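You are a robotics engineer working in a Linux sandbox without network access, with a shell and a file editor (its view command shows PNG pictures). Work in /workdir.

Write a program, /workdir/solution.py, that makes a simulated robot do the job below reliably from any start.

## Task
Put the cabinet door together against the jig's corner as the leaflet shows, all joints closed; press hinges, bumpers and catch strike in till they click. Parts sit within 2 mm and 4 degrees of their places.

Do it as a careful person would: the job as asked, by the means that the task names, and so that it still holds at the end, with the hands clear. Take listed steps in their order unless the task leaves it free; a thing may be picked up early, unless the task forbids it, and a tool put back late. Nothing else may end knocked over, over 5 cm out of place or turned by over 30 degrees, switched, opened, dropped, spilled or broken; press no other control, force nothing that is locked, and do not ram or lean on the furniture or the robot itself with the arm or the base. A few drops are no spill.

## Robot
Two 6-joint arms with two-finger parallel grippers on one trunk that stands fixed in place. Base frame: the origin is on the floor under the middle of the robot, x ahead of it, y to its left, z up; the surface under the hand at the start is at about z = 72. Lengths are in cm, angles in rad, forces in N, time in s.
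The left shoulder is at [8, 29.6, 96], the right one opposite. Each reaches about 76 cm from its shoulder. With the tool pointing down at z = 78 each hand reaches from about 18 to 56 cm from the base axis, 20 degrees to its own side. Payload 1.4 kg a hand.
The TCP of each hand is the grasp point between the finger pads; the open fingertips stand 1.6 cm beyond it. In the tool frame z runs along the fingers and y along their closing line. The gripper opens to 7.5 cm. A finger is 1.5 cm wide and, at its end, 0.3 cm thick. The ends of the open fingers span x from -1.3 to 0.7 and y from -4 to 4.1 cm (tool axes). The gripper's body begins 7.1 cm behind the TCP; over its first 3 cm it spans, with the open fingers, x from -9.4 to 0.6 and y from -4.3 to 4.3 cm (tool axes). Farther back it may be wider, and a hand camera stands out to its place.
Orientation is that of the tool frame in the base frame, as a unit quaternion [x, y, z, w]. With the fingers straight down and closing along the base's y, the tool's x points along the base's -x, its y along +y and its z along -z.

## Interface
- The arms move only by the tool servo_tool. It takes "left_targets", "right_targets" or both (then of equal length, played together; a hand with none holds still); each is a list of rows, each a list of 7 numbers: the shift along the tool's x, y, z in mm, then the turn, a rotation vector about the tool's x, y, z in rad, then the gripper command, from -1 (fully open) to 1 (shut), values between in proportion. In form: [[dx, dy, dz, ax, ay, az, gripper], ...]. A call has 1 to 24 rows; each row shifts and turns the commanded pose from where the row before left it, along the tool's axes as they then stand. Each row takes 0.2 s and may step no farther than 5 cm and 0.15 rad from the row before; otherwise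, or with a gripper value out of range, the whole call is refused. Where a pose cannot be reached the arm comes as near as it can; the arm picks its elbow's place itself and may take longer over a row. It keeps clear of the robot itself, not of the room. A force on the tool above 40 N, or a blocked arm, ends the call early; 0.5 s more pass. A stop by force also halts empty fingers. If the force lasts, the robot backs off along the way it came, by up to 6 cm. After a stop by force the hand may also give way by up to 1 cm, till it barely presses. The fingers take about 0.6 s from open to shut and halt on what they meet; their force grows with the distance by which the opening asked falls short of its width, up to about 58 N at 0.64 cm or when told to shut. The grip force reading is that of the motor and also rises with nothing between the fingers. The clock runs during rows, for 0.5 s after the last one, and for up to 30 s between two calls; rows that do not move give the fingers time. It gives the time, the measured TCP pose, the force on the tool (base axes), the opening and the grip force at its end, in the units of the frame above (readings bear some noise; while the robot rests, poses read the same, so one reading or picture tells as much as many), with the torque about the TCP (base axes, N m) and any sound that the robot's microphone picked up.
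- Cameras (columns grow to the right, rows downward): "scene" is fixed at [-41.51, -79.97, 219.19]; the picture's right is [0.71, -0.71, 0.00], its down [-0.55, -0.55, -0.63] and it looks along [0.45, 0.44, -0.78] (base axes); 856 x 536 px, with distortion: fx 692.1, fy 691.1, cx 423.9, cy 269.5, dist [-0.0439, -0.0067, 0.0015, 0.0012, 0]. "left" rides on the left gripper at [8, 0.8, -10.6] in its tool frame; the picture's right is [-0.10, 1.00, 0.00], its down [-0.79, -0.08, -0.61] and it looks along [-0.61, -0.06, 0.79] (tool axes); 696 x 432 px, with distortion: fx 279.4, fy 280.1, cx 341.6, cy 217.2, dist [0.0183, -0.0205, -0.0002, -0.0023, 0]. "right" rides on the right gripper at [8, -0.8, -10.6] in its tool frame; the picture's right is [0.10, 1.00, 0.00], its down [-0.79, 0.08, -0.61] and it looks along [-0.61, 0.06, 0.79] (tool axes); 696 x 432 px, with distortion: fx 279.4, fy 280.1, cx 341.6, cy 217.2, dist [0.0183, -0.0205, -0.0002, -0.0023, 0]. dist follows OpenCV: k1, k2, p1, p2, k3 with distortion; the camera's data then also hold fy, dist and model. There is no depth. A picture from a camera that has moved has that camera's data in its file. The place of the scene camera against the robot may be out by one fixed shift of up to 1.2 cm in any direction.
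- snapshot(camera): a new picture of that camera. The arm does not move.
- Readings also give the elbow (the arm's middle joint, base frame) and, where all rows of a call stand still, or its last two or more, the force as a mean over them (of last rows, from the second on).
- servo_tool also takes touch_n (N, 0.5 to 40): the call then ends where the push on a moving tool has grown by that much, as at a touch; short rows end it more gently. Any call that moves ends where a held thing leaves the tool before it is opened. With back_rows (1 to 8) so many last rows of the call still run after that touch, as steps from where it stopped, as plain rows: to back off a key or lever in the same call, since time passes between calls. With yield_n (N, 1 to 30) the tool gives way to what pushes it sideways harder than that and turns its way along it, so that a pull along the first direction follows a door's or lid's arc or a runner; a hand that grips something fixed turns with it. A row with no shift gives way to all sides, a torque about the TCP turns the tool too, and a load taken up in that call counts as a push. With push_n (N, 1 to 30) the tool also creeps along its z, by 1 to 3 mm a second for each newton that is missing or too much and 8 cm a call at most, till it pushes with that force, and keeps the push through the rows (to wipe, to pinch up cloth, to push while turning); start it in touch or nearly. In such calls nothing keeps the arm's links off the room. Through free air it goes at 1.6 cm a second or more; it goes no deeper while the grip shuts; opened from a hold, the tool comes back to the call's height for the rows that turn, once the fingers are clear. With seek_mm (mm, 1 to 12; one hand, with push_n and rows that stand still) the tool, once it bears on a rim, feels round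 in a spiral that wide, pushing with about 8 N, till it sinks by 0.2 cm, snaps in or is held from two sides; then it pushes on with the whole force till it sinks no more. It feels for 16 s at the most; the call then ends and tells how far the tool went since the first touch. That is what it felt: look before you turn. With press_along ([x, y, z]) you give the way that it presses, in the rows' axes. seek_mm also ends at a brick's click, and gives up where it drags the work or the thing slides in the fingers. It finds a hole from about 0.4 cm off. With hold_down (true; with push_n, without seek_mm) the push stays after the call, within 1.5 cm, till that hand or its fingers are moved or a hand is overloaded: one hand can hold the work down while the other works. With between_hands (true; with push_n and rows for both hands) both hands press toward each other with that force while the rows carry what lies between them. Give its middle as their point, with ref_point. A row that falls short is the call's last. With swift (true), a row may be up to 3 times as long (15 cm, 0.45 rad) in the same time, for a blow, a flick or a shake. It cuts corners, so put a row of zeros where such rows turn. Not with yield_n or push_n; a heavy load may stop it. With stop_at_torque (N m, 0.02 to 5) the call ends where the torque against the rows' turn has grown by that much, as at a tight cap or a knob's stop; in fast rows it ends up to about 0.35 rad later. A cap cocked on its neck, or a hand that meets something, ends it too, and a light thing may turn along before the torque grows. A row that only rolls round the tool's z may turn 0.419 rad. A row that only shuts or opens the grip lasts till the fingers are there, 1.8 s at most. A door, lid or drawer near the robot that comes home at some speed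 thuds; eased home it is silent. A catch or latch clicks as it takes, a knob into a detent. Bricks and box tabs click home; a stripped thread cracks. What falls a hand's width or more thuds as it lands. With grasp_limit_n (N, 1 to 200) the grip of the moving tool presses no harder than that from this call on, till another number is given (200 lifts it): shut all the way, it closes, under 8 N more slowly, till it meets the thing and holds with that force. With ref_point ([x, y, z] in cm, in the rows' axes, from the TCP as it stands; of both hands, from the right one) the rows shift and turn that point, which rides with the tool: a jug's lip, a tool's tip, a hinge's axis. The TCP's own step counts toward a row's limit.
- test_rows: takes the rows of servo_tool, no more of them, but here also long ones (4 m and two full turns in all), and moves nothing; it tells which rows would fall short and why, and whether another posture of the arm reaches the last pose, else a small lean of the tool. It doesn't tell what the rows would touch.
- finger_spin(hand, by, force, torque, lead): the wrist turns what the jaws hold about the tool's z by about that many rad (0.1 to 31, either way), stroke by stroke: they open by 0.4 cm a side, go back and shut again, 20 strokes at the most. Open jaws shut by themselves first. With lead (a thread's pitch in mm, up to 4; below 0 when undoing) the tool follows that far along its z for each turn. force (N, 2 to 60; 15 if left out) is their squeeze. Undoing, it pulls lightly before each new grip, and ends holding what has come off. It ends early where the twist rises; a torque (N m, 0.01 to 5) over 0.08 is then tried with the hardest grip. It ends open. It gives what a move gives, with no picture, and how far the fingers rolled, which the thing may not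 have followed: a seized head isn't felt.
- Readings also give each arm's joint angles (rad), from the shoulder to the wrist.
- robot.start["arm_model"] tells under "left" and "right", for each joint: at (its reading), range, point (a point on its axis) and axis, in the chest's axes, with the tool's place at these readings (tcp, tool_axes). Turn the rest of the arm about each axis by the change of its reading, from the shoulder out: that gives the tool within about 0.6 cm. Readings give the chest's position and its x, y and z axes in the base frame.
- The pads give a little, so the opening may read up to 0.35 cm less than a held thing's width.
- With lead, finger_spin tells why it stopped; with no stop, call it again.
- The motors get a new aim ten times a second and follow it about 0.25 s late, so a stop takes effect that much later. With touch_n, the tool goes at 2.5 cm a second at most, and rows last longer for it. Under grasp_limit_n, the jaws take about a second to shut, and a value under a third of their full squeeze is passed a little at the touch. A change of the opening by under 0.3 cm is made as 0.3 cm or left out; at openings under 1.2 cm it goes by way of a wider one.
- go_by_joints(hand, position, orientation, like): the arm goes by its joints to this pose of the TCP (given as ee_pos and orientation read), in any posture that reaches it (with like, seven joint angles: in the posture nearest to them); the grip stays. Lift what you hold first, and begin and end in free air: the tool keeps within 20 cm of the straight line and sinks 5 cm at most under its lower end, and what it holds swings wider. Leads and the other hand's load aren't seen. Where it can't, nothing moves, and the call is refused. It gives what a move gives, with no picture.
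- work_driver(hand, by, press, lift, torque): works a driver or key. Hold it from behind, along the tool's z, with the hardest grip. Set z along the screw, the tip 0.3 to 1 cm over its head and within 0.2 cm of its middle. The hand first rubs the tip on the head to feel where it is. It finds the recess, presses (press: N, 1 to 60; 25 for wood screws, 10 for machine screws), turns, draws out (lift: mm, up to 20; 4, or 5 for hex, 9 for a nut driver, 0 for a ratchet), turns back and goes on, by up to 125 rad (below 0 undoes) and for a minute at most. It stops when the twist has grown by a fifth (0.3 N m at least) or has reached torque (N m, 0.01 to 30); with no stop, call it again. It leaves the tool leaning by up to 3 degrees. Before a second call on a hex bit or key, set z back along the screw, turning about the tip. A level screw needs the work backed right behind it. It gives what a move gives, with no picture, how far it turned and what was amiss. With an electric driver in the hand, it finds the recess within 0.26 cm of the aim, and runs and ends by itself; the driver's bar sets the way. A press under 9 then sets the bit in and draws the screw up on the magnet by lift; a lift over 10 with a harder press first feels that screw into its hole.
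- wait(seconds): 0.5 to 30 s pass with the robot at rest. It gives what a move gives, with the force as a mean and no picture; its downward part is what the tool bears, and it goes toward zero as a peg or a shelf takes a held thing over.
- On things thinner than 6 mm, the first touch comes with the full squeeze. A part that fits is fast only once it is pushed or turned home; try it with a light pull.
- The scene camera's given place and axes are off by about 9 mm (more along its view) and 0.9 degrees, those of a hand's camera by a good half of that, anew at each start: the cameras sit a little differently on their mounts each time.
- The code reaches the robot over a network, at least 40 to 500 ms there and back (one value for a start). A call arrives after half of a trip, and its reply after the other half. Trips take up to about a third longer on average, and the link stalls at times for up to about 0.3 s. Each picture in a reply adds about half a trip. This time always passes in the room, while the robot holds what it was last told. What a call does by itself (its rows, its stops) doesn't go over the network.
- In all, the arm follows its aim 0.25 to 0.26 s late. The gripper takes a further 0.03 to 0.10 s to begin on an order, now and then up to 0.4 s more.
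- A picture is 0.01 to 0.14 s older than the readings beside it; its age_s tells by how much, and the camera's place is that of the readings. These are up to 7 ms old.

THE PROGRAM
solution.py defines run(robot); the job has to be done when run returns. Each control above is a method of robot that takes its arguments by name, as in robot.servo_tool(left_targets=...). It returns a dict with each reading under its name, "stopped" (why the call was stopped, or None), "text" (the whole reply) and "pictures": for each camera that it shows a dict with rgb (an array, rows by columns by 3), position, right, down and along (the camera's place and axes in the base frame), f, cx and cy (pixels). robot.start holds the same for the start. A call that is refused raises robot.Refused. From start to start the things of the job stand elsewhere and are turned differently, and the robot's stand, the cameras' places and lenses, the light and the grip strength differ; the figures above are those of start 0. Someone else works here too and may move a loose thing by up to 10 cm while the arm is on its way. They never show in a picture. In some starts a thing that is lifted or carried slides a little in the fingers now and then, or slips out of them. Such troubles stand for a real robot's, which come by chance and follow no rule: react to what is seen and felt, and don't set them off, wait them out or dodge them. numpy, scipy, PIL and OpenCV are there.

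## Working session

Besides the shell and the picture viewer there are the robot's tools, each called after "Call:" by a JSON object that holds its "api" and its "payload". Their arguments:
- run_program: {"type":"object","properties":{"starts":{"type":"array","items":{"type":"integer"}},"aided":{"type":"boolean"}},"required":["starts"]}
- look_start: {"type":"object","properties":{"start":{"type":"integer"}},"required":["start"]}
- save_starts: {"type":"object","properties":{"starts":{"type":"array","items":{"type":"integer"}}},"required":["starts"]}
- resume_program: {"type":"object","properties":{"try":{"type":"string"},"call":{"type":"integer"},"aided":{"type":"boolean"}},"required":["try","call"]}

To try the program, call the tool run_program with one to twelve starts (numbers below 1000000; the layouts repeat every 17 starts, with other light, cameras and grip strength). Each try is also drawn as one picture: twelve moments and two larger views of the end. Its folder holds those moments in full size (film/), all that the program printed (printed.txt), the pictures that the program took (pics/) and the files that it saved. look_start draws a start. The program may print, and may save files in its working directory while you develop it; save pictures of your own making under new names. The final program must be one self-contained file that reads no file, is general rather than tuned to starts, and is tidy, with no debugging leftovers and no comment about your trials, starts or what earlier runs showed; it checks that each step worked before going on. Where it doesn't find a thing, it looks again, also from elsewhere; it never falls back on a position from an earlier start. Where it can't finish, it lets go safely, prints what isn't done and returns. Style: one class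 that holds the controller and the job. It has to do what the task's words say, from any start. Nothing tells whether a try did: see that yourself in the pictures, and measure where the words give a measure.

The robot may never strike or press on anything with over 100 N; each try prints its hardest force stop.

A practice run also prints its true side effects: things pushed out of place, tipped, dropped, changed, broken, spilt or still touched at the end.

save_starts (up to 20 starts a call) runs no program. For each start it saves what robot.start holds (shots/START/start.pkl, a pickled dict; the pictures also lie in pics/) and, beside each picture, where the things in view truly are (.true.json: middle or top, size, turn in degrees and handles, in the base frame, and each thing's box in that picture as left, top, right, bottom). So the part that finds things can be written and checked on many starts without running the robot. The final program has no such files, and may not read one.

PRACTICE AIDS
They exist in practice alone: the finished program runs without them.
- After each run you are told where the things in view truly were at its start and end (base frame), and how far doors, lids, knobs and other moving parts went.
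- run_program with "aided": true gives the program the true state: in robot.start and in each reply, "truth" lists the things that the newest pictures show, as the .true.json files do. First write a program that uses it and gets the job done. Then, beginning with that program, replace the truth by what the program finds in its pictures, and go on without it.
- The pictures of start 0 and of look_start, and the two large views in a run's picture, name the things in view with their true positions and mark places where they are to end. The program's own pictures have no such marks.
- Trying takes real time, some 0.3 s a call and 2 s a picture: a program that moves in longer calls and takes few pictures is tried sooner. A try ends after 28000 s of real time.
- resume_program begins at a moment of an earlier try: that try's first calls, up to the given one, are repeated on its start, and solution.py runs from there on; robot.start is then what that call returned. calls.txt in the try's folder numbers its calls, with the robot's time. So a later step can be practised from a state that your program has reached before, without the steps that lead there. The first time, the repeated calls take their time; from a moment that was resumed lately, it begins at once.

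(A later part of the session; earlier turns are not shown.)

```bash
cd /workdir; wc -l dev/src/*; cat dev/src/00_head.py dev/src/10_robot.py dev/src/15_parts.py
```

```text
    81 dev/src/00_head.py
   155 dev/src/10_robot.py
   127 dev/src/15_parts.py
   247 dev/src/20_pictures.py
   131 dev/src/25_fit.py
   260 dev/src/30_find.py
   195 dev/src/40_plan.py
   200 dev/src/50_class.py
   895 dev/src/60_handle.py
     4 dev/src/99_run.py
  2295 total
"""Puts the plank door together in its jig and presses its hardware in.

Lengths are in cm. A pose is a 4 x 4 matrix in the base frame; most functions also take stacks of them.
The arms' readings are a few degrees off, so the job begins by calibrating both arms and their cameras
from pictures. Every part is then found in pictures, carried, pushed home and measured again.
"""
import contextlib
import itertools
from types import SimpleNamespace

import cv2
import numpy as np
from scipy import linalg, ndimage, optimize, sparse
from scipy.sparse.csgraph import connected_components
from scipy.spatial import ConvexHull
from scipy.spatial.transform import Rotation

X, Y, Z = np.eye(3)


# ---------------------------------------------------------------- poses

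def pose(shift=(0, 0, 0), turn=(0, 0, 0)):
    """The pose with this position and rotation vector."""
    shift, turn = np.broadcast_arrays(np.asarray(shift, float), np.asarray(turn, float))
    frame = np.zeros(shift.shape[:-1] + (4, 4))
    frame[..., :3, :3] = Rotation.from_rotvec(np.array(turn).reshape(-1, 3)).as_matrix().reshape(shift.shape + (3,))
    frame[..., :3, 3] = shift
    frame[..., 3, 3] = 1
    return frame


def turned(axis, degrees):
    return pose(turn=np.multiply.outer(np.radians(degrees), axis))


def inv(frame):
    back = np.zeros_like(frame)
    back[..., :3, :3] = np.swapaxes(frame[..., :3, :3], -1, -2)
    back[..., :3, 3:] = -back[..., :3, :3] @ frame[..., :3, 3:]
    back[..., 3, 3] = 1
    return back


def apply(frame, points):
    return np.asarray(points) @ np.swapaxes(frame[..., :3, :3], -1, -2) + frame[..., None, :3, 3]


def rotvec(frame):
    return Rotation.from_matrix(frame[..., :3, :3].reshape(-1, 3, 3)).as_rotvec().reshape(frame.shape[:-2] + (3,))


def nudged(frame, twist):
    """The pose shifted and turned about its own origin, both in base axes."""
    moved = pose(turn=twist[..., 3:]) @ frame
    moved[..., :3, 3] = frame[..., :3, 3] + twist[..., :3]
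    return moved


def twist_between(start, end):
    return np.concatenate([end[..., :3, 3] - start[..., :3, 3], rotvec(end @ inv(start))], -1)


def carried(start, end):
    """The matrix that turns a twist about one point into the same twist about another."""
    return np.block([[np.eye(3), np.cross(end - start, np.eye(3))], [np.zeros((3, 3)), np.eye(3)]])


def length(vectors):
    return np.linalg.norm(vectors, axis=-1)


def unit(vectors):
    return vectors / np.maximum(length(vectors), 1e-9)[..., None]


def grid(*axes):
    """All combinations of the given coordinates, one to a row."""
    return np.stack(np.meshgrid(*axes, indexing="ij"), -1).reshape(-1, len(axes)).astype(float)


# ---------------------------------------------------------------- the robot (the right arm mirrors the left)

HANDS = {"left": 1, "right": -1}
LINKS = np.array([[6, 30, 96], [2, 0, 0], [0, 0, 26.4], [24.5, 0, 6], [0, 0, -7.4], [0, 0, 0]])
AXES = np.array([-Z, Y, Y, Y, X, Z])
ZEROS = np.array([0, 0, 1, 1, 1, 0]) * np.pi / 2
LIMITS = np.array([[-2.583, -1.536, 0.3, -1.536, 0.035, -2.059], [3.019, 2.059, 3.054, 1.536, 3.107, 2.059]])
WRIST = np.array([-4.4, 0, -16.63])
LINK_WEIGHTS = 9.8 * np.array([1.5, 1.0, 0.45, 0.4, 0.7])
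DOWN = turned(Y, 180)
FULL_OPENING = 7.5
FRICTION = np.array([3, 6, 5.5, 5, 4.5, 4]) / 1000  # how far each joint trails its command
STIFFNESS = np.array([75, 75, 75, 11, 11, 10]) * 100  # N cm for each rad that a joint is off its command
FINGERTIP = np.array([-0.15, 0, 1.5])

# A finger's sections: z, the x of its sloping edge, and its thickness. Its straight edge lies at FINGER_FRONT.
FINGER_FRONT = 0.57
FINGER = np.array([[1.6, -0.9, 0.27], [0.9, -1.2, 0.38], [-0.4, -2.3, 0.57], [-1.6, -3.4, 0.86], [-2.4, -4.2, 1.15],
                   [-6.0, -8.4, 2.5], [-7.1, -9.4, 2.6]])
# Straight edges of the fingers' outline as the left camera sees it: the finger's side and two points.
FINGER_EDGES = np.array([
    [-1, 0.609, -2.380, -5.216, 0.603, -0.888, -1.665], [-1, 0.575, -0.625, -0.594, 0.578, -0.273, 1.335],
    [-1, -1.188, 0.000, 0.785, -3.973, -0.163, -2.320], [-1, 0.421, -2.475, -6.256, -1.277, -2.474, -6.257],
    [1, 0.568, 0.874, -1.566, 0.570, 2.175, -4.661], [1, 0.547, 0.292, 1.336, 0.554, 0.602, -0.407],
    [1, -1.033, -0.007, 0.949, -3.364, 0.107, -1.641], [1, 0.387, 2.465, -5.747, 0.389, 2.466, -6.721],
    [1, 0.153, 2.531, -6.939, -0.582, 2.537, -6.935], [1, 0.628, -1.481, -6.440, 0.611, -2.730, -6.430]])

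# Each joint truly stands off its reading by a constant, by its give under load and by its backlash.
JOINT_ERRORS = np.array([[0] * 6, [0, 5e-4, 7e-4, 8e-3, 11e-3, 9e-3], [24e-4, 5e-4, 5e-4, 10e-4, 15e-4, 5e-4]])
JOINT_ERROR_SPREAD = np.array([[1e-4, 0.007, 0.007, 0.035, 0.035, 0.035], [1e-4] * 3 + [1e-3] * 3, [4e-4] * 6])
MOUNT_SPREAD = np.repeat([0.8, 0.012], 3)
VIEW_SPREAD = np.repeat([0.03, 0.0008], 3)


def mirrored(hand, frame):
    flip = np.array([1, HANDS[hand], 1, 1])
    return frame * flip * flip[:, None]


def aimed(x, y, z, yaw=0, pitch=0, lean=0):
    """A tool pose: fingers down, then leant to the left, pitched outward and turned about the vertical."""
    return pose([x, y, z]) @ turned(Z, yaw) @ turned(Y, -pitch) @ turned(X, lean) @ DOWN


def drawn_mount(hand):
    """The camera's pose in the tool frame by the robot's data."""
    side = HANDS[hand]
    right, along = np.array([-0.0975 * side, 0.9952, 0]), np.array([-0.6083, -0.0596 * side, 0.7915])
    axes = np.column_stack([right, np.cross(along, right), along])
    return pose([8, 0.8 * side, -10.6], Rotation.from_matrix(axes).as_rotvec())


def forward(hand, joints):
    """The frames of the six joints and of the tool."""
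    frame, frames = np.eye(4), []
    for i in range(6):
        frame = frame @ pose(LINKS[i], np.multiply.outer(joints[..., i] - ZEROS[i], AXES[i]))
        frames.append(frame)
    frames.append(frame @ DOWN @ pose(-WRIST))
    return mirrored(hand, np.stack(frames, -3))


def inverse(hand, tool):
    """The joint angles for a tool pose, elbow up. Out of reach, the elbow's angle falls outside its limits."""
    link = mirrored(hand, tool) @ pose(WRIST) @ DOWN
    x, y, z = np.moveaxis(link[..., :3, 3] - LINKS[0], -1, 0)
    swing = -np.arctan2(y, x)
    wrist = pose(turn=np.multiply.outer(swing, Z)) @ link
    pitch = np.arctan2(wrist[..., 0, 2], wrist[..., 2, 2])
    out = np.hypot(x, y) - LINKS[1, 0] - LINKS[4, 2] * np.sin(pitch)
    up = z - LINKS[4, 2] * np.cos(pitch)
    upper, fore = length(LINKS[2]), length(LINKS[3])
    bend = np.arccos(np.clip((out ** 2 + up ** 2 - upper ** 2 - fore ** 2) / (2 * upper * fore), -1, 1))
    lift = np.arctan2(out, up) - np.arctan2(fore * np.sin(bend), upper + fore * np.cos(bend))
    elbow = bend + np.arctan2(LINKS[3, 2], LINKS[3, 0])
    side = np.pi / 2 - np.arcsin(np.clip(wrist[..., 1, 2], -1, 1))
    roll = np.arctan2(wrist[..., 1, 0], wrist[..., 1, 1])
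    return np.stack([swing, lift, elbow, pitch + np.pi - lift - elbow, side, roll], -1)


def slack(joints):
    """How far the joint nearest to a limit is from it."""
    return np.minimum(joints - LIMITS[0], LIMITS[1] - joints).min(-1)


def jacobian(hand, frames, point):
    """For each joint, the twist that it gives to a point riding with the tool."""
    axes = HANDS[hand] * np.einsum("...jik,jk->...ji", frames[..., :6, :3, :3], AXES * [1, HANDS[hand], 1])
    return np.concatenate([np.cross(axes, point[..., None, :] - frames[..., :6, :3, 3]), axes], -1)


def bearing(arm, frames, force):
    """The joints' torques, in N cm, with which the arm's working point exerts a force."""
    levers = jacobian(arm.hand, frames, apply(frames[..., -1, :, :], [arm.point])[..., 0, :])[..., :3]
    return np.einsum("...ij,...j->...i", levers, force @ base_of(arm)[:3, :3])


def error_terms(arm, joints, force):
    """What JOINT_ERRORS are multiplied by. The arm's drift is the way that each joint last moved."""
    frames = forward(arm.hand, joints)
    origins = frames[..., :3, 3]
    centres = [(origins[..., i, :] + origins[..., i + 1, :]) / 2 for i in range(1, 5)]
    centres.append(apply(frames[..., 6, :, :], [[WRIST[0], 0, -10]])[..., 0, :])
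    torque = -(bearing(arm, frames, force) + sum(weight * jacobian(arm.hand, frames, centre)[..., 2] * (np.arange(6) <= i + 1)
                                                 for i, (weight, centre) in enumerate(zip(LINK_WEIGHTS, centres)))) / 100
    return np.stack([np.ones_like(torque), torque, np.clip(torque / 0.05 - arm.drift, -1, 1)], -2)


def finger_points(opening, sections=FINGER, across=(0, 1)):
    """Points on the outer and inner faces of both fingers, in the tool frame."""
    points = np.array([[FINGER_FRONT + (back - FINGER_FRONT) * part, opening / 2 + layer * thickness * (1 - part / 2), z]
                       for z, back, thickness in sections for part in across for layer in (0, 1)])
    return np.stack([points, points * [1, -1, 1]])


def base_of(arm):
    return pose(arm.state[24:27], arm.state[27:30])


def joints_for(arm, tools):
    """The joint angles that the arm reads with its tool truly at these poses, but for its give."""
    return inverse(arm.hand, inv(base_of(arm)) @ tools) - arm.state[:6]


def off_body(points):
    """How far points in the robot's frame are from its platform, the arms' feet and the mast."""
    x, y, z = np.moveaxis(points, -1, 0)
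    above = np.minimum(z - 85, np.minimum(np.hypot(x - 6, np.abs(y) - 30) - 7, np.hypot(x, y) - 9))
    return np.maximum(np.maximum(x - 16.8, np.abs(y) - 44.5), above)


def eased(count):
    parts = np.linspace(0, 1, count + 1)
    return 0.4 * parts + 0.6 * parts ** 2 * (3 - 2 * parts)


def between(arm, start, end, parts):
    """Poses between two, as the joints turn evenly; where the tool turns little, it keeps to the straight line."""
    parts = parts[:, None]
    joints = joints_for(arm, start) * (1 - parts) + joints_for(arm, end) * parts
    path = base_of(arm) @ forward(arm.hand, joints + arm.state[:6])[:, -1]
    if length(twist_between(start, end)[3:]) < 0.3:
        path[:, :3, 3] = start[:3, 3] * (1 - parts) + end[:3, 3] * parts
    return path


def reachable_steps(start, path):
    """The path with its first poses drawn toward the start, so that no step is longer than a row may be."""
    path = path.copy()
    for i, goal in enumerate(path):
        step = twist_between(start, goal)
        start = path[i] = nudged(start, step / max(1, length(step[:3]) / 4.9, length(step[3:]) / 0.148))
    return path


# ---------------------------------------------------------------- the parts
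# The jig's frame is the world: its origin is the inner corner on the plate, x runs to the far fence, y to the left one.

BENCH = -0.6
TABLE, WOOD, WHITE, PLATE, METAL, RUBBER = range(6)


def box(x, y, z, bevel=0.0):
    cuts = (1 - np.eye(3)) * bevel if bevel else np.zeros((1, 3))
    return np.concatenate([grid(*([low + cut, high - cut] for (low, high), cut in zip((x, y, z), row))) for row in cuts])


def lathe(profile, x=0.0, y=0.0, sides=16):
    """Points round an upright axis; the profile lists radii and heights."""
    angles = np.arange(sides) * 2 * np.pi / sides
    return np.array([[x + r * np.cos(angle), y - r * np.sin(angle), z] for r, z in profile for angle in angles])


def rim(corners, closed=True, spacing=0.45, trim=0.25):
    """Points and directions along a polygon's sides. Seen from above, the light face lies to their left."""
    corners, rows = np.asarray(corners, float), []
    for start, end in zip(corners[:None if closed else -1], np.roll(corners, -1, 0)):
        span = length(end - start)
        places = np.linspace(trim, span - trim, int(span / spacing) + 1) if span > 3 * trim else [span / 2]
        rows += [[start + (end - start) * place / span, (end - start) / span] for place in places]
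    return np.array(rows)


def top_rim(piece):
    (x0, y0, _), (x1, y1, z) = piece.min(0), piece.max(0)
    return rim([[x0, y0, z], [x1, y0, z], [x1, y1, z], [x0, y1, z]])


def shape(name, colour, pieces, rests=(0,), rims=None, turns=(0,), lengthwise=0 * X, marks=(), **more):
    """A kind of thing: convex pieces, the tilts about its y at which it rests, and the turns that leave it the same."""
    points = np.concatenate(pieces)
    rests = np.array([pose(-apply(tilt, points)[:, 2].min() * Z) @ tilt for tilt in turned(Y, rests)])
    faces = [np.unique(ConvexHull(piece).equations.round(5), axis=0) for piece in pieces]
    return SimpleNamespace(name=name, colour=colour, pieces=pieces, faces=faces, points=points, rests=rests, rims=rims,
                           middle=(points.min(0) + points.max(0)) / 2, turns=turned(Z, turns), lengthwise=lengthwise,
                           marks=np.array(marks), **more)


def board(name, colour, size, holes=(), tongue=None):
    """A flat part with holes (x, y, radius) in its top.

    Its marks tell which way round it lies: they are spots in its holes, or where its groove cuts into its tongue.
    """
    half = np.array(size) / 2
    pieces = [box(*np.column_stack([-half, half]))]
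    rims = [top_rim(pieces[0])] + [rim(lathe([(r, half[2])], x, y, 24 if r > 1 else 8)) for x, y, r in holes]
    marks = [[x + np.sign(x) * (r - 0.4), y, half[2]] for x, y, r in holes]
    if tongue is not None:
        pieces.append(tongue)
        marks += [[end * (half[0] + 0.38), 0.35 - half[1], tongue[:, 2].max()] for end in (-1, 1)]
    return shape(name, colour, pieces, rims=np.concatenate(rims), turns=(0,) if marks else (0, 180), half=half,
                 marks=marks, lengthwise=np.eye(3)[half.argmax()])


HINGE_STILE = board("hinge stile", WOOD, (5.5, 28, 1.9),
                    holes=[hole for y in (-8, 8) for hole in ((0.5, y, 1.75), (-0.45, y - 2.35, 0.4), (-0.45, y + 2.35, 0.4))])
CATCH_STILE = board("catch stile", WOOD, (5.5, 28, 1.9), holes=[(-1, y, 0.41) for y in (-11.5, 0, 11.5)])
RAIL = board("rail", WOOD, (12, 5, 1.9), tongue=box((-6.7, 6.7), (-1.75, 2.5), (-0.3, 0.3)))
PLANK = board("plank", WHITE, (4.4, 19.4, 0.6))
BLOCK = board("block", WOOD, (2.5, 13, 1.5))
HINGE = shape("hinge", METAL, rests=(0, -105), pieces=[
    lathe([(1.53, -1.2), (1.73, -0.95), (1.73, 0)]), lathe([(1.88, 0), (1.88, 0.1)]), box((-1.9, 0.3), (-3.1, 3.1), (0, 0.1)),
    *(lathe([(0.28, -1), (0.39, -0.8), (0.39, 0)], -0.95, y, 8) for y in (-2.35, 2.35)),
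    box((0.27, 0.95), (-0.64, 0.64), (0, 2)), box((-0.1, 1.3), (-0.85, 0.85), (1.5, 6.6), 0.12)])
BUMPER = shape("bumper", RUBBER, rests=(-90, 180, 0), turns=np.arange(-90, 90, 15), pieces=[
    lathe([(0.7, 0), (0.7, 0.85), (0.5, 1.1)]), lathe([(0.3, -0.9), (0.4, -0.75), (0.4, 0)])])
STRIKE = shape("catch strike", METAL, rests=(0, -90, 180), turns=np.arange(-90, 90, 15), pieces=[
    lathe([(0.9, 0), (0.9, 0.93), (0.84, 1)]), lathe([(0.32, -0.8), (0.4, -0.68), (0.4, 0)])])
STRIPS = [box((-16.72, -6.3), (y - 0.6, y + 0.6), (0, 0.62)) for y in (-9, -19)]
FENCES = [box((0, 1.5), (-30.5, 1.5), (0, 1.2)), box((-26.5, 0), (0, 1.5), (0, 1.2))]
RACK = [box((x - 0.5, x + 0.5), (-53.7, -33.5), (BENCH, 0.3)) for x in (-10.2, -22.2)] + [box((-22, -10), (-34.5, -33.5), (BENCH, 0.3))]
JIG = shape("jig", PLATE, [box((-26.5, 1.5), (-30.5, 1.5), (BENCH, 0)), *STRIPS, *FENCES, *RACK], rims=np.concatenate(
    [*map(top_rim, STRIPS), rim([[-0.5, -30.5, 0], [-26.5, -30.5, 0], [-26.5, -0.5, 0]], False),
     rim([[0.07, -0.5, 0], [0.07, -29.5, 0]], False)]))
LEAN = np.array([0.47, 0, 0.883])
LEAFLET = shape("leaflet", WHITE, [np.concatenate([grid(np.linspace(-21.3, 21.3, 9), np.linspace(0, 30, 7), [-0.3]) @ [Y, LEAN, X],
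                                                   grid([5, 10, 15, 19], [-21.3, 21.3], [0, 0.3])])],
                rims=rim([21 * Y + 14 * LEAN, 21 * Y, -21 * Y, -21 * Y + 14 * LEAN], False))
BOARDS = HINGE_STILE, CATCH_STILE, RAIL, RAIL, PLANK, PLANK, PLANK
HARDWARE = HINGE, HINGE, BUMPER, BUMPER, STRIKE
LOOK_ALIKE = {WOOD: [WOOD], WHITE: [WHITE], METAL: [WHITE, METAL, RUBBER], RUBBER: [METAL, RUBBER]}


# The boards in the leaflet's order: each one's place, where it may be let go from there, and the pushes that take it home.
# The grooves are deeper than the planks need, so a push of no force is stopped by sight; each plank moves the last one on.
DOOR = [(HINGE_STILE, pose([-2.75, -14, 0.95]), grid([-4.75, -6.75, -8.75], [-1.4], [0.62]), [(Y, 5), (X, 5), (Y, 5)]),
        (RAIL, pose([-11.5, -2.5, 0.95]), [[-1.8, -1, 0]], [(Y, 5), (X, 5)]),
        (PLANK, pose([-7.25, -14, 0.92]), [[-1.75, -2.6, 0]], [(Y, 3), (X, 0)]),
        (PLANK, pose([-11.58, -14, 0.92]), [[-1.45, -2.6, 0]], [(Y, 3), (X, 0)]),
        (PLANK, pose([-15.9, -14, 0.92]), [[-0.3, -2.9, 0]], [(X, 0), (Y, 3), (X, 0)]),
        (RAIL, pose([-11.5, -25.6, 0.95], np.pi * Z), [[-1.7, -1.6, 0]], [(X, 4), (Y, 0), (X, 5)]),
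        (CATCH_STILE, pose([-20.25, -14, 0.95]), [[-1.55, -1.3, 0]], [(Y, 5), (X, 5)])]
# The hardware in the leaflet's order: the stile that takes it, and the mouth of its hole there.
SEATS = [(HINGE, HINGE_STILE, [0.5, 8, 0.95]), (HINGE, HINGE_STILE, [0.5, -8, 0.95]), (STRIKE, CATCH_STILE, [-1, 0, 0.95]),
         (BUMPER, CATCH_STILE, [-1, 11.5, 0.95]), (BUMPER, CATCH_STILE, [-1, -11.5, 0.95])]
# Where the fingertips bear on it, from its middle, in two rounds: a push that is off the peg's line jams it.
PRESSES = np.array([[0 * X, 0.25 * X, -0.25 * X], [0 * Y, 0.25 * Y, -0.25 * Y]])


def thing_at(kind, frame):
    return SimpleNamespace(kind=kind, pose=frame, riders=[], tried=[], goal=None, home=False, clicked=False)


def top_of(thing):
    return apply(thing.pose, thing.kind.points)[:, 2].max()


def near_goal(thing):
    return thing.goal is not None and length((thing.goal - thing.pose)[:2, 3]) < 3


def near_jig(points, margin):
    """Whether any of these points is over the jig's plate or within a margin of it."""
    plate = JIG.pieces[0][:, :2]
    return (np.abs(points[..., :2] - plate.mean(0)) < np.ptp(plate, axis=0) / 2 + margin).all(-1).any(-1)


def shift_to(thing, frame):
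    """Gives a thing a new pose; the hardware that sits in it goes along."""
    for rider in thing.riders:
        rider.pose = frame @ inv(thing.pose) @ rider.pose
    thing.pose = frame
```

```bash
cd /workdir; cat dev/src/40_plan.py
```

```text
# ---------------------------------------------------------------- room to move

RADII = np.array([0, 0.125, 0.25, 0.5, 1, 2], np.float32)
ATTITUDES = aimed(0, 0, 0, *grid(np.arange(-180, 180, 15), np.arange(-45, 61, 15), np.arange(-45, 46, 15)).T)


def raise_map(heights, thing):
    """Raises a height map to the thing's upper faces."""
    for piece, faces in zip(placed(thing.kind, thing.pose), thing.kind.faces):
        first, last = (np.clip((ends[:2] - MAP_LOW) / CELL + 1, 0, heights.shape).astype(int)
                       for ends in (piece.min(0) - CELL, piece.max(0)))
        patch = heights[first[0]:last[0], first[1]:last[1]]
        faces = faces @ inv(thing.pose)
        slopes = np.where(faces[:, 2] < 0, np.minimum(faces[:, 2], -1e-3), np.maximum(faces[:, 2], 1e-3))
        places = MAP_LOW + CELL * grid(*map(np.arange, first, last))
        levels = -(places @ faces[:, :2].T + faces[:, 3] - 0.02) / slopes
        top, bottom = levels[:, slopes > 0].min(1), levels[:, slopes < 0].max(1)
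        np.maximum(patch, np.where(top >= bottom, top - 0.02, BENCH).reshape(patch.shape), out=patch, casting="unsafe")


def grown(heights):
    """The height map with everything on it made wider by each of RADII."""
    discs = [cv2.getStructuringElement(cv2.MORPH_ELLIPSE, (2 * round(radius / CELL) + 1,) * 2) for radius in RADII]
    return np.stack([cv2.dilate(heights, disc) for disc in discs], -1)


def gaps(relief, points):
    """How far points are from what the map shows. Height counts double, as it is the better known."""
    return np.minimum(RADII, 2 * (points[..., 2:].astype(np.float32) - under(relief, points))).max(-1)


def gripper_points(opening):
    """Points on the gripper, its camera and its wrist, and how many times more room than the fingertips each wants."""
    levels = [1.6, 1.25, 0.9, 0.3, -0.4, -1, -1.6, -2.4, -3.5, -4.7, -6]
    sections = np.column_stack([np.interp(levels, FINGER[::-1, 0], column[::-1]) for column in FINGER.T])
    points = np.concatenate([
        *finger_points(opening, sections, np.linspace(0, 1, 4)),
        grid(np.linspace(-10.7, 0.6, 5), np.linspace(-4.3, 4.3, 5), [-7.1]), grid([-10.7, -5, 0.6], [-4.6, 0, 4.6], [-10.1]),
        grid([6.5, 10.2], [-2.6, 0, 2.6], [-13.5, -8.9]), grid([3.5, 11.6], [-2.6, 0, 2.6], [-11]),
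        lathe([(4.5, -14), (4.5, -19)], WRIST[0], sides=8)])
    return points, np.interp(points[:, 2], [-7, 0], [4, 1])


def room(arm, relief, tools, opening, load=None, least_slack=0.04, in_flight=False):
    """The room round the gripper at these poses, by its tightest point; below zero if the arm cannot get there.

    A hand in flight strays from its path, so its fingers and its load then want as much room as the rest of it.
    """
    points, wants = gripper_points(opening)
    if in_flight:
        points, wants = points if load is None else np.concatenate([points, load]), 4
    flat, points = tools.reshape(-1, 4, 4).astype(np.float32), points.astype(np.float32)
    result, reached = np.full(len(flat), -1.0), np.flatnonzero(flat[:, 2, 2] < 0.5)
    reached = reached[(gaps(relief, apply(flat[reached], points[::23])) > -2).all(1)]
    joints = joints_for(arm, flat[reached])
    reached, joints = reached[slack(joints) > least_slack], joints[slack(joints) > least_slack]
    for first in range(0, len(reached), 500):
        batch = slice(first, first + 500)
        frames, spots = forward(arm.hand, joints[batch]), apply(flat[reached[batch]], points) - np.float32(0.5 * in_flight * Z)
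        body = off_body(apply(frames[:, -1], points[::2])).min(1)
        forearm = gaps(relief, (base_of(arm) @ frames[:, 3])[:, None, :3, 3] + 4 * np.r_[np.eye(3), -np.eye(3)]).min(1)
        result[reached[batch]] = np.min([(gaps(relief, spots) / wants).min(1), body / 2, forearm / 4], 0)
    return np.maximum(result, -1).reshape(tools.shape[:-2])


def strain(arm, tools):
    """A cost for postures near the joints' limits, across the trunk or at full stretch."""
    joints = joints_for(arm, tools)
    stretch = np.interp(joints[..., 2], [0.3, 0.7, 0.9], [24, 1.5, 0])
    return 0.1 / np.maximum(slack(joints), 0.01) + 5 * np.maximum(joints[..., 0] - 0.8, 0) + stretch


def awkwardness(arm, relief, tools, opening, hover=2.5):
    """The cost of working at these poses, coming straight down to them; infinite where that cannot be done."""
    clear = room(arm, relief, tools, opening)
    costs, fine = np.full(clear.shape, np.inf), clear > 0.1
    reached = slack(joints_for(arm, pose(hover * Z) @ tools[fine])) > 0.03
    costs[fine] = np.where(reached, 0.5 / clear[fine] + strain(arm, tools[fine]), np.inf)
    return costs


def route(arm, relief, goal, load):
    """The lowest way through free air to the goal, as poses to go to in turn."""
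    ends = np.array([arm.tool, goal])
    least_slack = min(0.04, slack(joints_for(arm, ends)).min() - 0.02)

    def distance(start, end):
        return length(twist_between(start, end) * np.repeat([1, 12], 3))

    def shortfall(stops):
        path = np.concatenate([between(arm, *leg, np.linspace(0, 1, int(distance(*leg)) + 2)) for leg in zip(stops, stops[1:])])
        wanted = np.minimum(0.45, 0.2 * distance(ends[:, None], path).min(0) - 0.3)
        return (np.maximum(wanted - room(arm, relief, path, arm.opening, load, least_slack, in_flight=True), 0) ** 2).sum()

    to_shoulder = (base_of(arm) @ forward(arm.hand, arm.joints)[0] - ends)[:, :3, 3] * (X + Y)
    to_ease = to_shoulder - 36 * unit(to_shoulder)
    ways = [[arm.tool, goal]]
    for back, up in sorted(grid([0, 3, 7, 12, 20], [0, 2, 4, 7, 11, 16, 22]).tolist(), key=sum)[1:]:
        rises = np.maximum(ends[:, 2, 3].min() + up - ends[:, 2, 3], 0)
        ways.append([arm.tool, *pose(to_ease * back / 20 + np.outer(rises, Z)) @ ends, goal])
    costs = list(itertools.takewhile(bool, map(shortfall, ways)))
    return ways[len(costs) if len(costs) < len(ways) else np.argmin(costs + np.linspace(0, 0.01, len(ways)))]


# ---------------------------------------------------------------- grasps

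def lowest(tools, opening=0):
    """How far the fingers reach down from the TCP."""
    return (finger_points(opening).reshape(-1, 3) @ np.swapaxes(tools[..., :3, :3], -1, -2))[..., 2].min(-1)


def board_grasps(kind, pitches):
    """Tool poses in a board's frame with the fingers on its long sides, what each costs, and the width between them."""
    depths, spans = ([0.7], [0, 1.5, 3, 8.4]) if kind is PLANK else ([0.62, 1.4], np.array([0, 0.15, 0.3]) * kind.half.max())
    flip, pitch, depth, shift = grid([0, 180], pitches, depths, np.unique([spans, np.negative(spans)])).T
    tools = aimed(0, 0, 0, flip, pitch)
    tools[:, 0, 3] = shift - apply(tools, [[-0.15, 0, 1.3]])[:, 0, 0]
    tools[:, 2, 3] = kind.half[2] - depth - lowest(tools)
    costs = np.abs(shift) / 3 + (pitch / 30) ** 2 / depth + 1 / depth
    return turned(Z, 0 if kind is RAIL else 90) @ tools, costs, 2 * kind.half[:2].min()


def arm_grasps(pitches):
    """The same for the sides of a hinge's arm."""
    flip, pitch, height, depth = grid([0, 180], pitches, [3.2, 4.4, 5.4], [0.6, 1.1]).T
    tools = pose(0.6 * X + np.outer(height, Z)) @ aimed(0, 0, 0, flip, pitch) @ pose(np.outer(depth - 1.6, Z) + 0.2 * X)
    return tools, np.abs(height - 4.2) / 2 + 1 / depth, 1.7


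def under_pads(tools, points):
    """How far inside the fingers' outline these points lie, seen along the closing line."""
    x, _, z = np.moveaxis(apply(inv(tools), points), -1, 0)
    return np.min([1.6 - z, FINGER_FRONT - x, x - np.interp(z, FINGER[::-1, 0], FINGER[::-1, 1])], 0)


def end_on(middle, headings, depths, shifts):
    """Tool poses that close along a part's axis. They come from these headings, to these depths past the axis."""
    heading, flip, depth, shift = grid(headings, [0, 180], depths, shifts).T
    return (pose(middle * Z) @ turned(Z, heading) @ turned(Y, -90) @ turned(Z, 90 + flip)
            @ pose(np.outer(depth - 1.6, Z) + np.outer(shift + 0.2, X)))


def cup_grasps(headings):
    """Grasps across the rim of a hinge's cup and the pin next to it, clear of the foot of the arm."""
    tools = end_on(-0.55, headings, np.arange(-0.9, 0.7, 0.25), np.arange(-2.25, 2.3, 0.25))
    rim_cover = under_pads(tools, lathe([(1.45, 0)], sides=48)).max(1)
    pin_cover = under_pads(tools, [[-0.95, -2.35, 0], [-0.95, 2.35, 0]]).max(1)
    foot = -under_pads(tools, grid([0.27, 0.6, 0.95], [-0.64, 0, 0.64], [0])).max(1)
    margin = np.minimum(foot, np.maximum(rim_cover, pin_cover + 0.15) + 0.5 * np.clip(np.minimum(rim_cover, pin_cover), -0.2, 0.3))
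    return tools[margin > 0.35], 2 / margin[margin > 0.35], 1.25


def head_grasps(kind, pitches):
    """The same for the round head of a bumper or the strike; the more of its side the pads cover, the better."""
    radius, height = kind.pieces[0][16, ::2]
    flip, pitch, depth, shift = grid([0, 180], pitches, [0.15, 0.3, 0.5], [-0.25, 0, 0.25]).T
    tools = pose(height / 2 * Z) @ aimed(0, 0, 0, flip, pitch) @ pose(np.outer(depth - 1.6, Z) + np.outer(shift + 0.16, X))
    cover = np.clip(0.5 + under_pads(tools, np.linspace(0, height, 9)[:, None] * Z) / 0.5, 0, 1).mean(1)
    return tools[cover > 0.55], 8 * (1 - cover[cover > 0.55]), 2 * radius


def grasps_of(kind, spacing):
    """All grasps for a kind of thing, at pitches so many degrees apart, with their costs and widths."""
    pitches = np.arange(-180, 180, spacing)
    if kind.rims is not None:
        families = [board_grasps(kind, pitches[np.abs(pitches - 5) < 52])]
    elif kind is HINGE:
        families = [arm_grasps(pitches[np.abs(pitches) < 166]), cup_grasps(pitches[np.abs(pitches) < 53])]
    else:
        families = [head_grasps(kind, pitches)]
    if kind is BUMPER:
        families.append((end_on(0.1, [0], [0.2], [-0.25, 0, 0.25]), np.tile([6, 4, 6], 2), 2))
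    return [np.concatenate(part) for part in zip(*((tools, costs, np.full(len(tools), width)) for tools, costs, width in families))]


def outline(kind):
    """Points all round a thing, close enough together to check its room by."""
    if kind.rims is None:
        return kind.points[::3]
    counts = np.ceil(kind.half[:2] * 1.5).astype(int) + 1
    bottom = grid(*(np.linspace(-half, half, count) for half, count in zip(kind.half, counts)), [-kind.half[2]])
    return np.concatenate([kind.points, bottom[(np.abs(bottom[:, :2]) > kind.half[:2] - 0.01).any(1)]])


def levelled(thing):
    """The pose that a thing is taken by, and how much lower the fingers then go.

    A plank that leans is taken more nearly level than it lies, with the lower finger just on the bench.
    """
    if thing.kind is not PLANK or abs(thing.pose[2, 0]) < 0.1:
        return thing.pose, 0
    tilt = np.arcsin(thing.pose[2, 0])
    frame = thing.pose @ pose(turn=(tilt - np.clip(tilt, -0.15, 0.15)) * Y)
    rise = max(apply(thing.pose, PLANK.points)[:, 2].min(), BENCH) + 0.35 - apply(frame, PLANK.points)[:, 2].min()
    return pose(rise * Z) @ frame, 0.2
```

```bash
cd /workdir; cat dev/src/50_class.py
```

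```text
# ---------------------------------------------------------------- the job

# Where the left hand looks from at first (x, y, z, yaw, pitch, lean); the right one does the same 50 cm to the right.
SURVEY = np.array([[30, 50, 86, 15, -8, 0], [45, 50, 87, 0, 25, 0], [40, 44, 86, -50, 10, 0], [30, 36, 92, -10, -20, 25],
                   [45, 28, 90, 0, 15, 0], [42, 20, 86, 40, 35, 0], [46, 12, 88, -15, 20, -20], [32, 12, 87, -65, -10, 0],
                   [28, 22, 88, 0, -22, 0], [36, 30, 88, 65, -5, 0], [40, 38, 86, -15, 42, -15]])
SWEEP = np.array([[-15, 20, 0], [8, 20, 0], [-13, -14, 0], [8, -38, 0], [10, -54, 0], [-2, -56, 0], [-15, -54, 0]])
RAY = unit(np.array([-8, 0, 11.6]))  # in the tool's axes, the line of sight to the fingertips
SIGHT = np.array([-0.33, 0, 0.944])  # in the tool's axes, the line of sight that passes just under the fingertips
BENCH_LOW, BENCH_HIGH = np.array([-28, -67]), np.array([20, 31])


class DoorJob:
    def __init__(self, robot):
        self.robot, self.clicks, self.step = robot, 0, None
        self.troubles = RuntimeError, ValueError, cv2.error, robot.Refused
        self.arms = self.left, self.right = [SimpleNamespace(
            hand=hand, state=np.r_[JOINT_ERRORS.ravel(), np.zeros(12)], mount=drawn_mount(hand), bench=None, joints=None,
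            drift=np.zeros(6), lead=np.zeros(6), trim=np.zeros(6), force=np.zeros(3), point=FINGERTIP, asked=FULL_OPENING,
            held=None, grasp=None, origin=None, parked=False)
            for hand in HANDS]
        self.read(robot.start)
        for arm in self.arms:
            arm.command = arm.reading
        self.things, self.anchors, self.wall = [], [], None
        self.clutter = np.full(np.round((MAP_HIGH - MAP_LOW) / CELL).astype(int), BENCH, np.float32)

    # ------------------------------------------------------------ controller

    def read(self, reply):
        """Takes in a reply. The joints' readings are coarser than the tool's, so they are worked out from that."""
        for arm in self.arms:
            hand = arm.hand
            reading = pose(reply[f"{hand}_ee_pos"], Rotation.from_quat(reply[f"{hand}_orientation"]).as_rotvec())
            by_joints = forward(hand, np.delete(reply[f"{hand}_joint angles"], 2))[-1]
            arm.reading = nudged(reading, twist_between(reading, by_joints) * np.repeat([0, 0.5], 3))
            joints = inverse(hand, arm.reading)
            if arm.joints is not None:
                arm.drift = np.clip(arm.drift + (joints - arm.joints) / 0.004, -1, 1)
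            arm.joints, arm.terms = joints, error_terms(arm, joints, arm.force)
            arm.tool = true_frames(hand, arm.state, joints, arm.terms)[-1]
            arm.opening = reply[f"{hand}_opening"]
            if arm.held:
                arm.held.pose = arm.tool @ inv(arm.grasp)
        self.reply = reply
        heard = reply.get("text", "").partition("heard:")[2].partition("\n")[0]
        self.clicks += ("snap" in heard or "click" in heard) - ("pop" in heard)

    def play(self, *moves, **options):
        """Plays paths of commanded poses, given as (arm, path); true if nothing stopped them."""
        rows = {}
        for arm, path in moves:
            steps = inv(np.concatenate([[arm.command], path[:-1]])) @ path
            grip = np.full(len(path), 1 - 2 * arm.asked / FULL_OPENING)
            rows[f"{arm.hand}_targets"] = np.column_stack([10 * steps[:, :3, 3], rotvec(steps), grip]).tolist()
        for first in range(0, len(path), 24):
            self.read(self.robot.servo_tool(**{key: part[first:first + 24] for key, part in rows.items()}, **options))
            stopped = (self.reply["stopped"] or any(words in self.reply["text"] for words in ("out of reach", "commanded pose"))
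                       or any(arm.held and arm.opening < 0.5 for arm, _ in moves))
            if stopped:
                self.note("STOPPED", self.reply["stopped"])
                break
        for arm, path in moves:
            arm.command = path[-1]
            if stopped:
                self.anchor(arm)
        return not stopped

    def anchor(self, arm):
        """Makes the commanded pose known again after a call that was cut short, by setting it to where the tool is."""
        arm.command, arm.lead, arm.force = arm.reading, np.zeros(6), np.zeros(3)
        try:
            self.read(self.robot.go_by_joints(
                hand=arm.hand, position=arm.reading[:3, 3].tolist(), like=list(self.reply[f"{arm.hand}_joint angles"]),
                orientation=Rotation.from_matrix(arm.reading[:3, :3]).as_quat().tolist()))
        except self.robot.Refused as error:
            self.note("anchor refused", error)
            arm.trim = np.zeros(6)

    def commands(self, arm, path, force):
        """What to command so that the tool truly follows a path and comes to exert a force: the joints are soft."""
        joints, forces = joints_for(arm, path), np.linspace(arm.force, force, len(path))
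        joints -= (error_terms(arm, joints, forces)[:, 1:] * arm.state[6:18].reshape(2, 6)).sum(1)
        give = bearing(arm, forward(arm.hand, joints), forces) / STIFFNESS
        for step, target in zip(np.diff(joints, axis=0), joints[1:]):
            arm.lead = np.clip(arm.lead + 3 * step, -FRICTION, FRICTION)
            target += arm.lead + arm.trim
        arm.force = np.array(force, float)
        return forward(arm.hand, np.clip(joints + give, *LIMITS + [[0.01], [-0.01]])[1:])[:, -1]

    def move(self, *ways, pace=4.0, force=(0, 0, 0), **options):
        """Moves each arm through its true poses, given as (arm, pose, ...), at so many cm a row; true unless stopped."""
        paths = [[arm.tool] for arm, *_ in ways]
        for leg in range(1, len(ways[0])):
            for count in itertools.count(1 + int(length((force - ways[0][0].force) * [1, 1, 0.25]))):
                parts = [between(way[0], path[-1], way[leg], eased(count)) for way, path in zip(ways, paths)]
                steps = np.concatenate([inv(part[:-1]) @ part[1:] for part in parts])
                swings = np.concatenate([np.diff(joints_for(way[0], part)[:, :4], axis=0) for way, part in zip(ways, parts)])
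                turn = max(length(rotvec(steps)).max(), np.abs(swings).max())
                if length(steps[:, :3, 3]).max() <= pace and turn <= min(0.12, pace / 15) or count > 70:
                    break
            for path, part in zip(paths, parts):
                path.extend(part[1:])
        moves = [(way[0], self.commands(way[0], np.array(path), force)) for way, path in zip(ways, paths)]
        moves = [(arm, np.concatenate([path, path[[-1, -1]]])) for arm, path in moves]
        for arm, _ in moves:
            arm.parked = False
        return self.play(*((arm, reachable_steps(arm.command, path)) for arm, path in moves), **options)

    def settle(self, arm, goal, tolerance=0.12):
        """Corrects a free arm till its tool is at the goal; returns how far off it stays."""
        for _ in range(6):
            error = twist_between(arm.tool, goal)
            if length(error * np.repeat([1, 4], 3)) < tolerance or length(error[:3]) > 1.5:
                break
            arm.trim = np.clip(arm.trim + 0.55 * (joints_for(arm, goal) - joints_for(arm, arm.tool)), -0.04, 0.04)
            self.move((arm, goal))
        return length(arm.tool[:3, 3] - goal[:3, 3])

    def set_fingers(self, opening, *arms, **options):
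        for arm in arms:
            arm.asked = float(np.clip(opening, 0, FULL_OPENING))
        self.play(*((arm, np.array([arm.command] * 3)) for arm in arms), **options)

    def rest(self, arm):
        for _ in range(4):
            before = arm.reading
            self.read(self.robot.wait(seconds=0.5))
            if length(before[:3, 3] - arm.reading[:3, 3]) < 0.1:
                break
            self.note("restless", length(before[:3, 3] - arm.reading[:3, 3]))

    def snapshot(self, arm):
        """A view from a hand's camera, once the arm has come to rest."""
        self.rest(arm)
        picture = self.robot.snapshot(camera=arm.hand)["pictures"][arm.hand]
        lens = np.array([[picture["f"], 0, picture["cx"] - 0.5], [0, picture["fy"], picture["cy"] - 0.5], [0, 0, 1]])
        view = SimpleNamespace(hand=arm.hand, rgb=picture["rgb"], lens=lens, distortion=np.array(picture["dist"], float),
                               joints=arm.joints, terms=arm.terms, opening=arm.opening, pose=arm.tool @ arm.mount)
        view.clear = clear_of_gripper(view, arm.mount)
        if arm.bench is not None:
            view.tones = toned(view.rgb, arm.bench)
        return view

    # ------------------------------------------------------------ calibration and survey

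    def calibrate_cameras(self):
        """Finds how each camera sits on its hand, by the fingers' outline against the wall."""
        least = dict.fromkeys(HANDS, np.inf)
        for height, pitch in ((104, 68), (110, 80), (101, 58)):
            self.move((self.left, aimed(40, 40, height, 0, pitch)), (self.right, aimed(40, -25, height, 0, pitch)))
            views = []
            for opening in (FULL_OPENING, 4):
                self.set_fingers(opening, *self.arms)
                views.append([self.snapshot(arm) for arm in self.arms])
            for arm, own in zip(self.arms, zip(*views)):
                twist, misfit = mount_from_fingers(arm.hand, own)
                self.note("fingers", arm.hand, round(misfit, 2))
                if misfit < least[arm.hand]:
                    least[arm.hand], arm.state[18:24], arm.mount = misfit, twist, nudged(drawn_mount(arm.hand), twist)
            if max(least.values()) < 0.6:
                break

    def calibrate_arms(self):
        """Finds each arm's errors and the jig, whose frame is the world from here on."""
        self.set_fingers(0, *self.arms)
        for shift in ([0, 0, 0], [1, -4, 3], [-2, 4, 5]):
            views = []
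            for stand in pose(shift) @ np.array([aimed(*row) for row in SURVEY]):
                self.move((self.left, stand), (self.right, pose(-50 * Y) @ stand))
                views.append([self.snapshot(arm) for arm in self.arms])
                if all(self.locate_jig(arm, list(own)) for arm, own in zip(self.arms, zip(*views))):
                    for arm in self.arms:
                        self.register(arm)
                    return
        raise RuntimeError("the jig isn't seen")

    def locate_jig(self, arm, views):
        """Works out an arm's errors from its views of the bench; true if they then show the jig."""
        arm.views = views
        arm.prior, arm.information = calibration(views, arm.state[18:24], 73)
        for view, camera in zip(views, modelled_cameras(views, arm.prior)[0]):
            view.pose = camera
        side = 25 * HANDS[arm.hand]
        arm.bench = bench_tone(views, plane([25, side - 30], [62, side + 30], 0.7, 72))
        for view in views:
            view.tones = toned(view.rgb, arm.bench)
        jig, share = find_jig(views)
        self.note("jig", arm.hand, round(share, 2), jig[:3, 3])
        arm.prior[24:30] = np.r_[inv(jig)[:3, 3], rotvec(inv(jig))]
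        arm.information[24:30, 24:30] = np.diag(np.repeat([1, 0.015], 3) ** -2)
        return share > 0.5

    def register(self, arm, boards=()):
        """Improves an arm's calibration by the edges of the jig and of these boards in its first views."""
        things = [(JIG, np.eye(4), np.zeros((0, 6)))] + [(thing.kind, thing.pose, freedom_of(thing.kind, thing.pose)) for thing in boards]
        state = registration(arm.views, arm.prior, arm.information, things)
        arm.state, arm.mount = state[:30], nudged(drawn_mount(arm.hand), state[18:24])
        self.read(self.reply)
```

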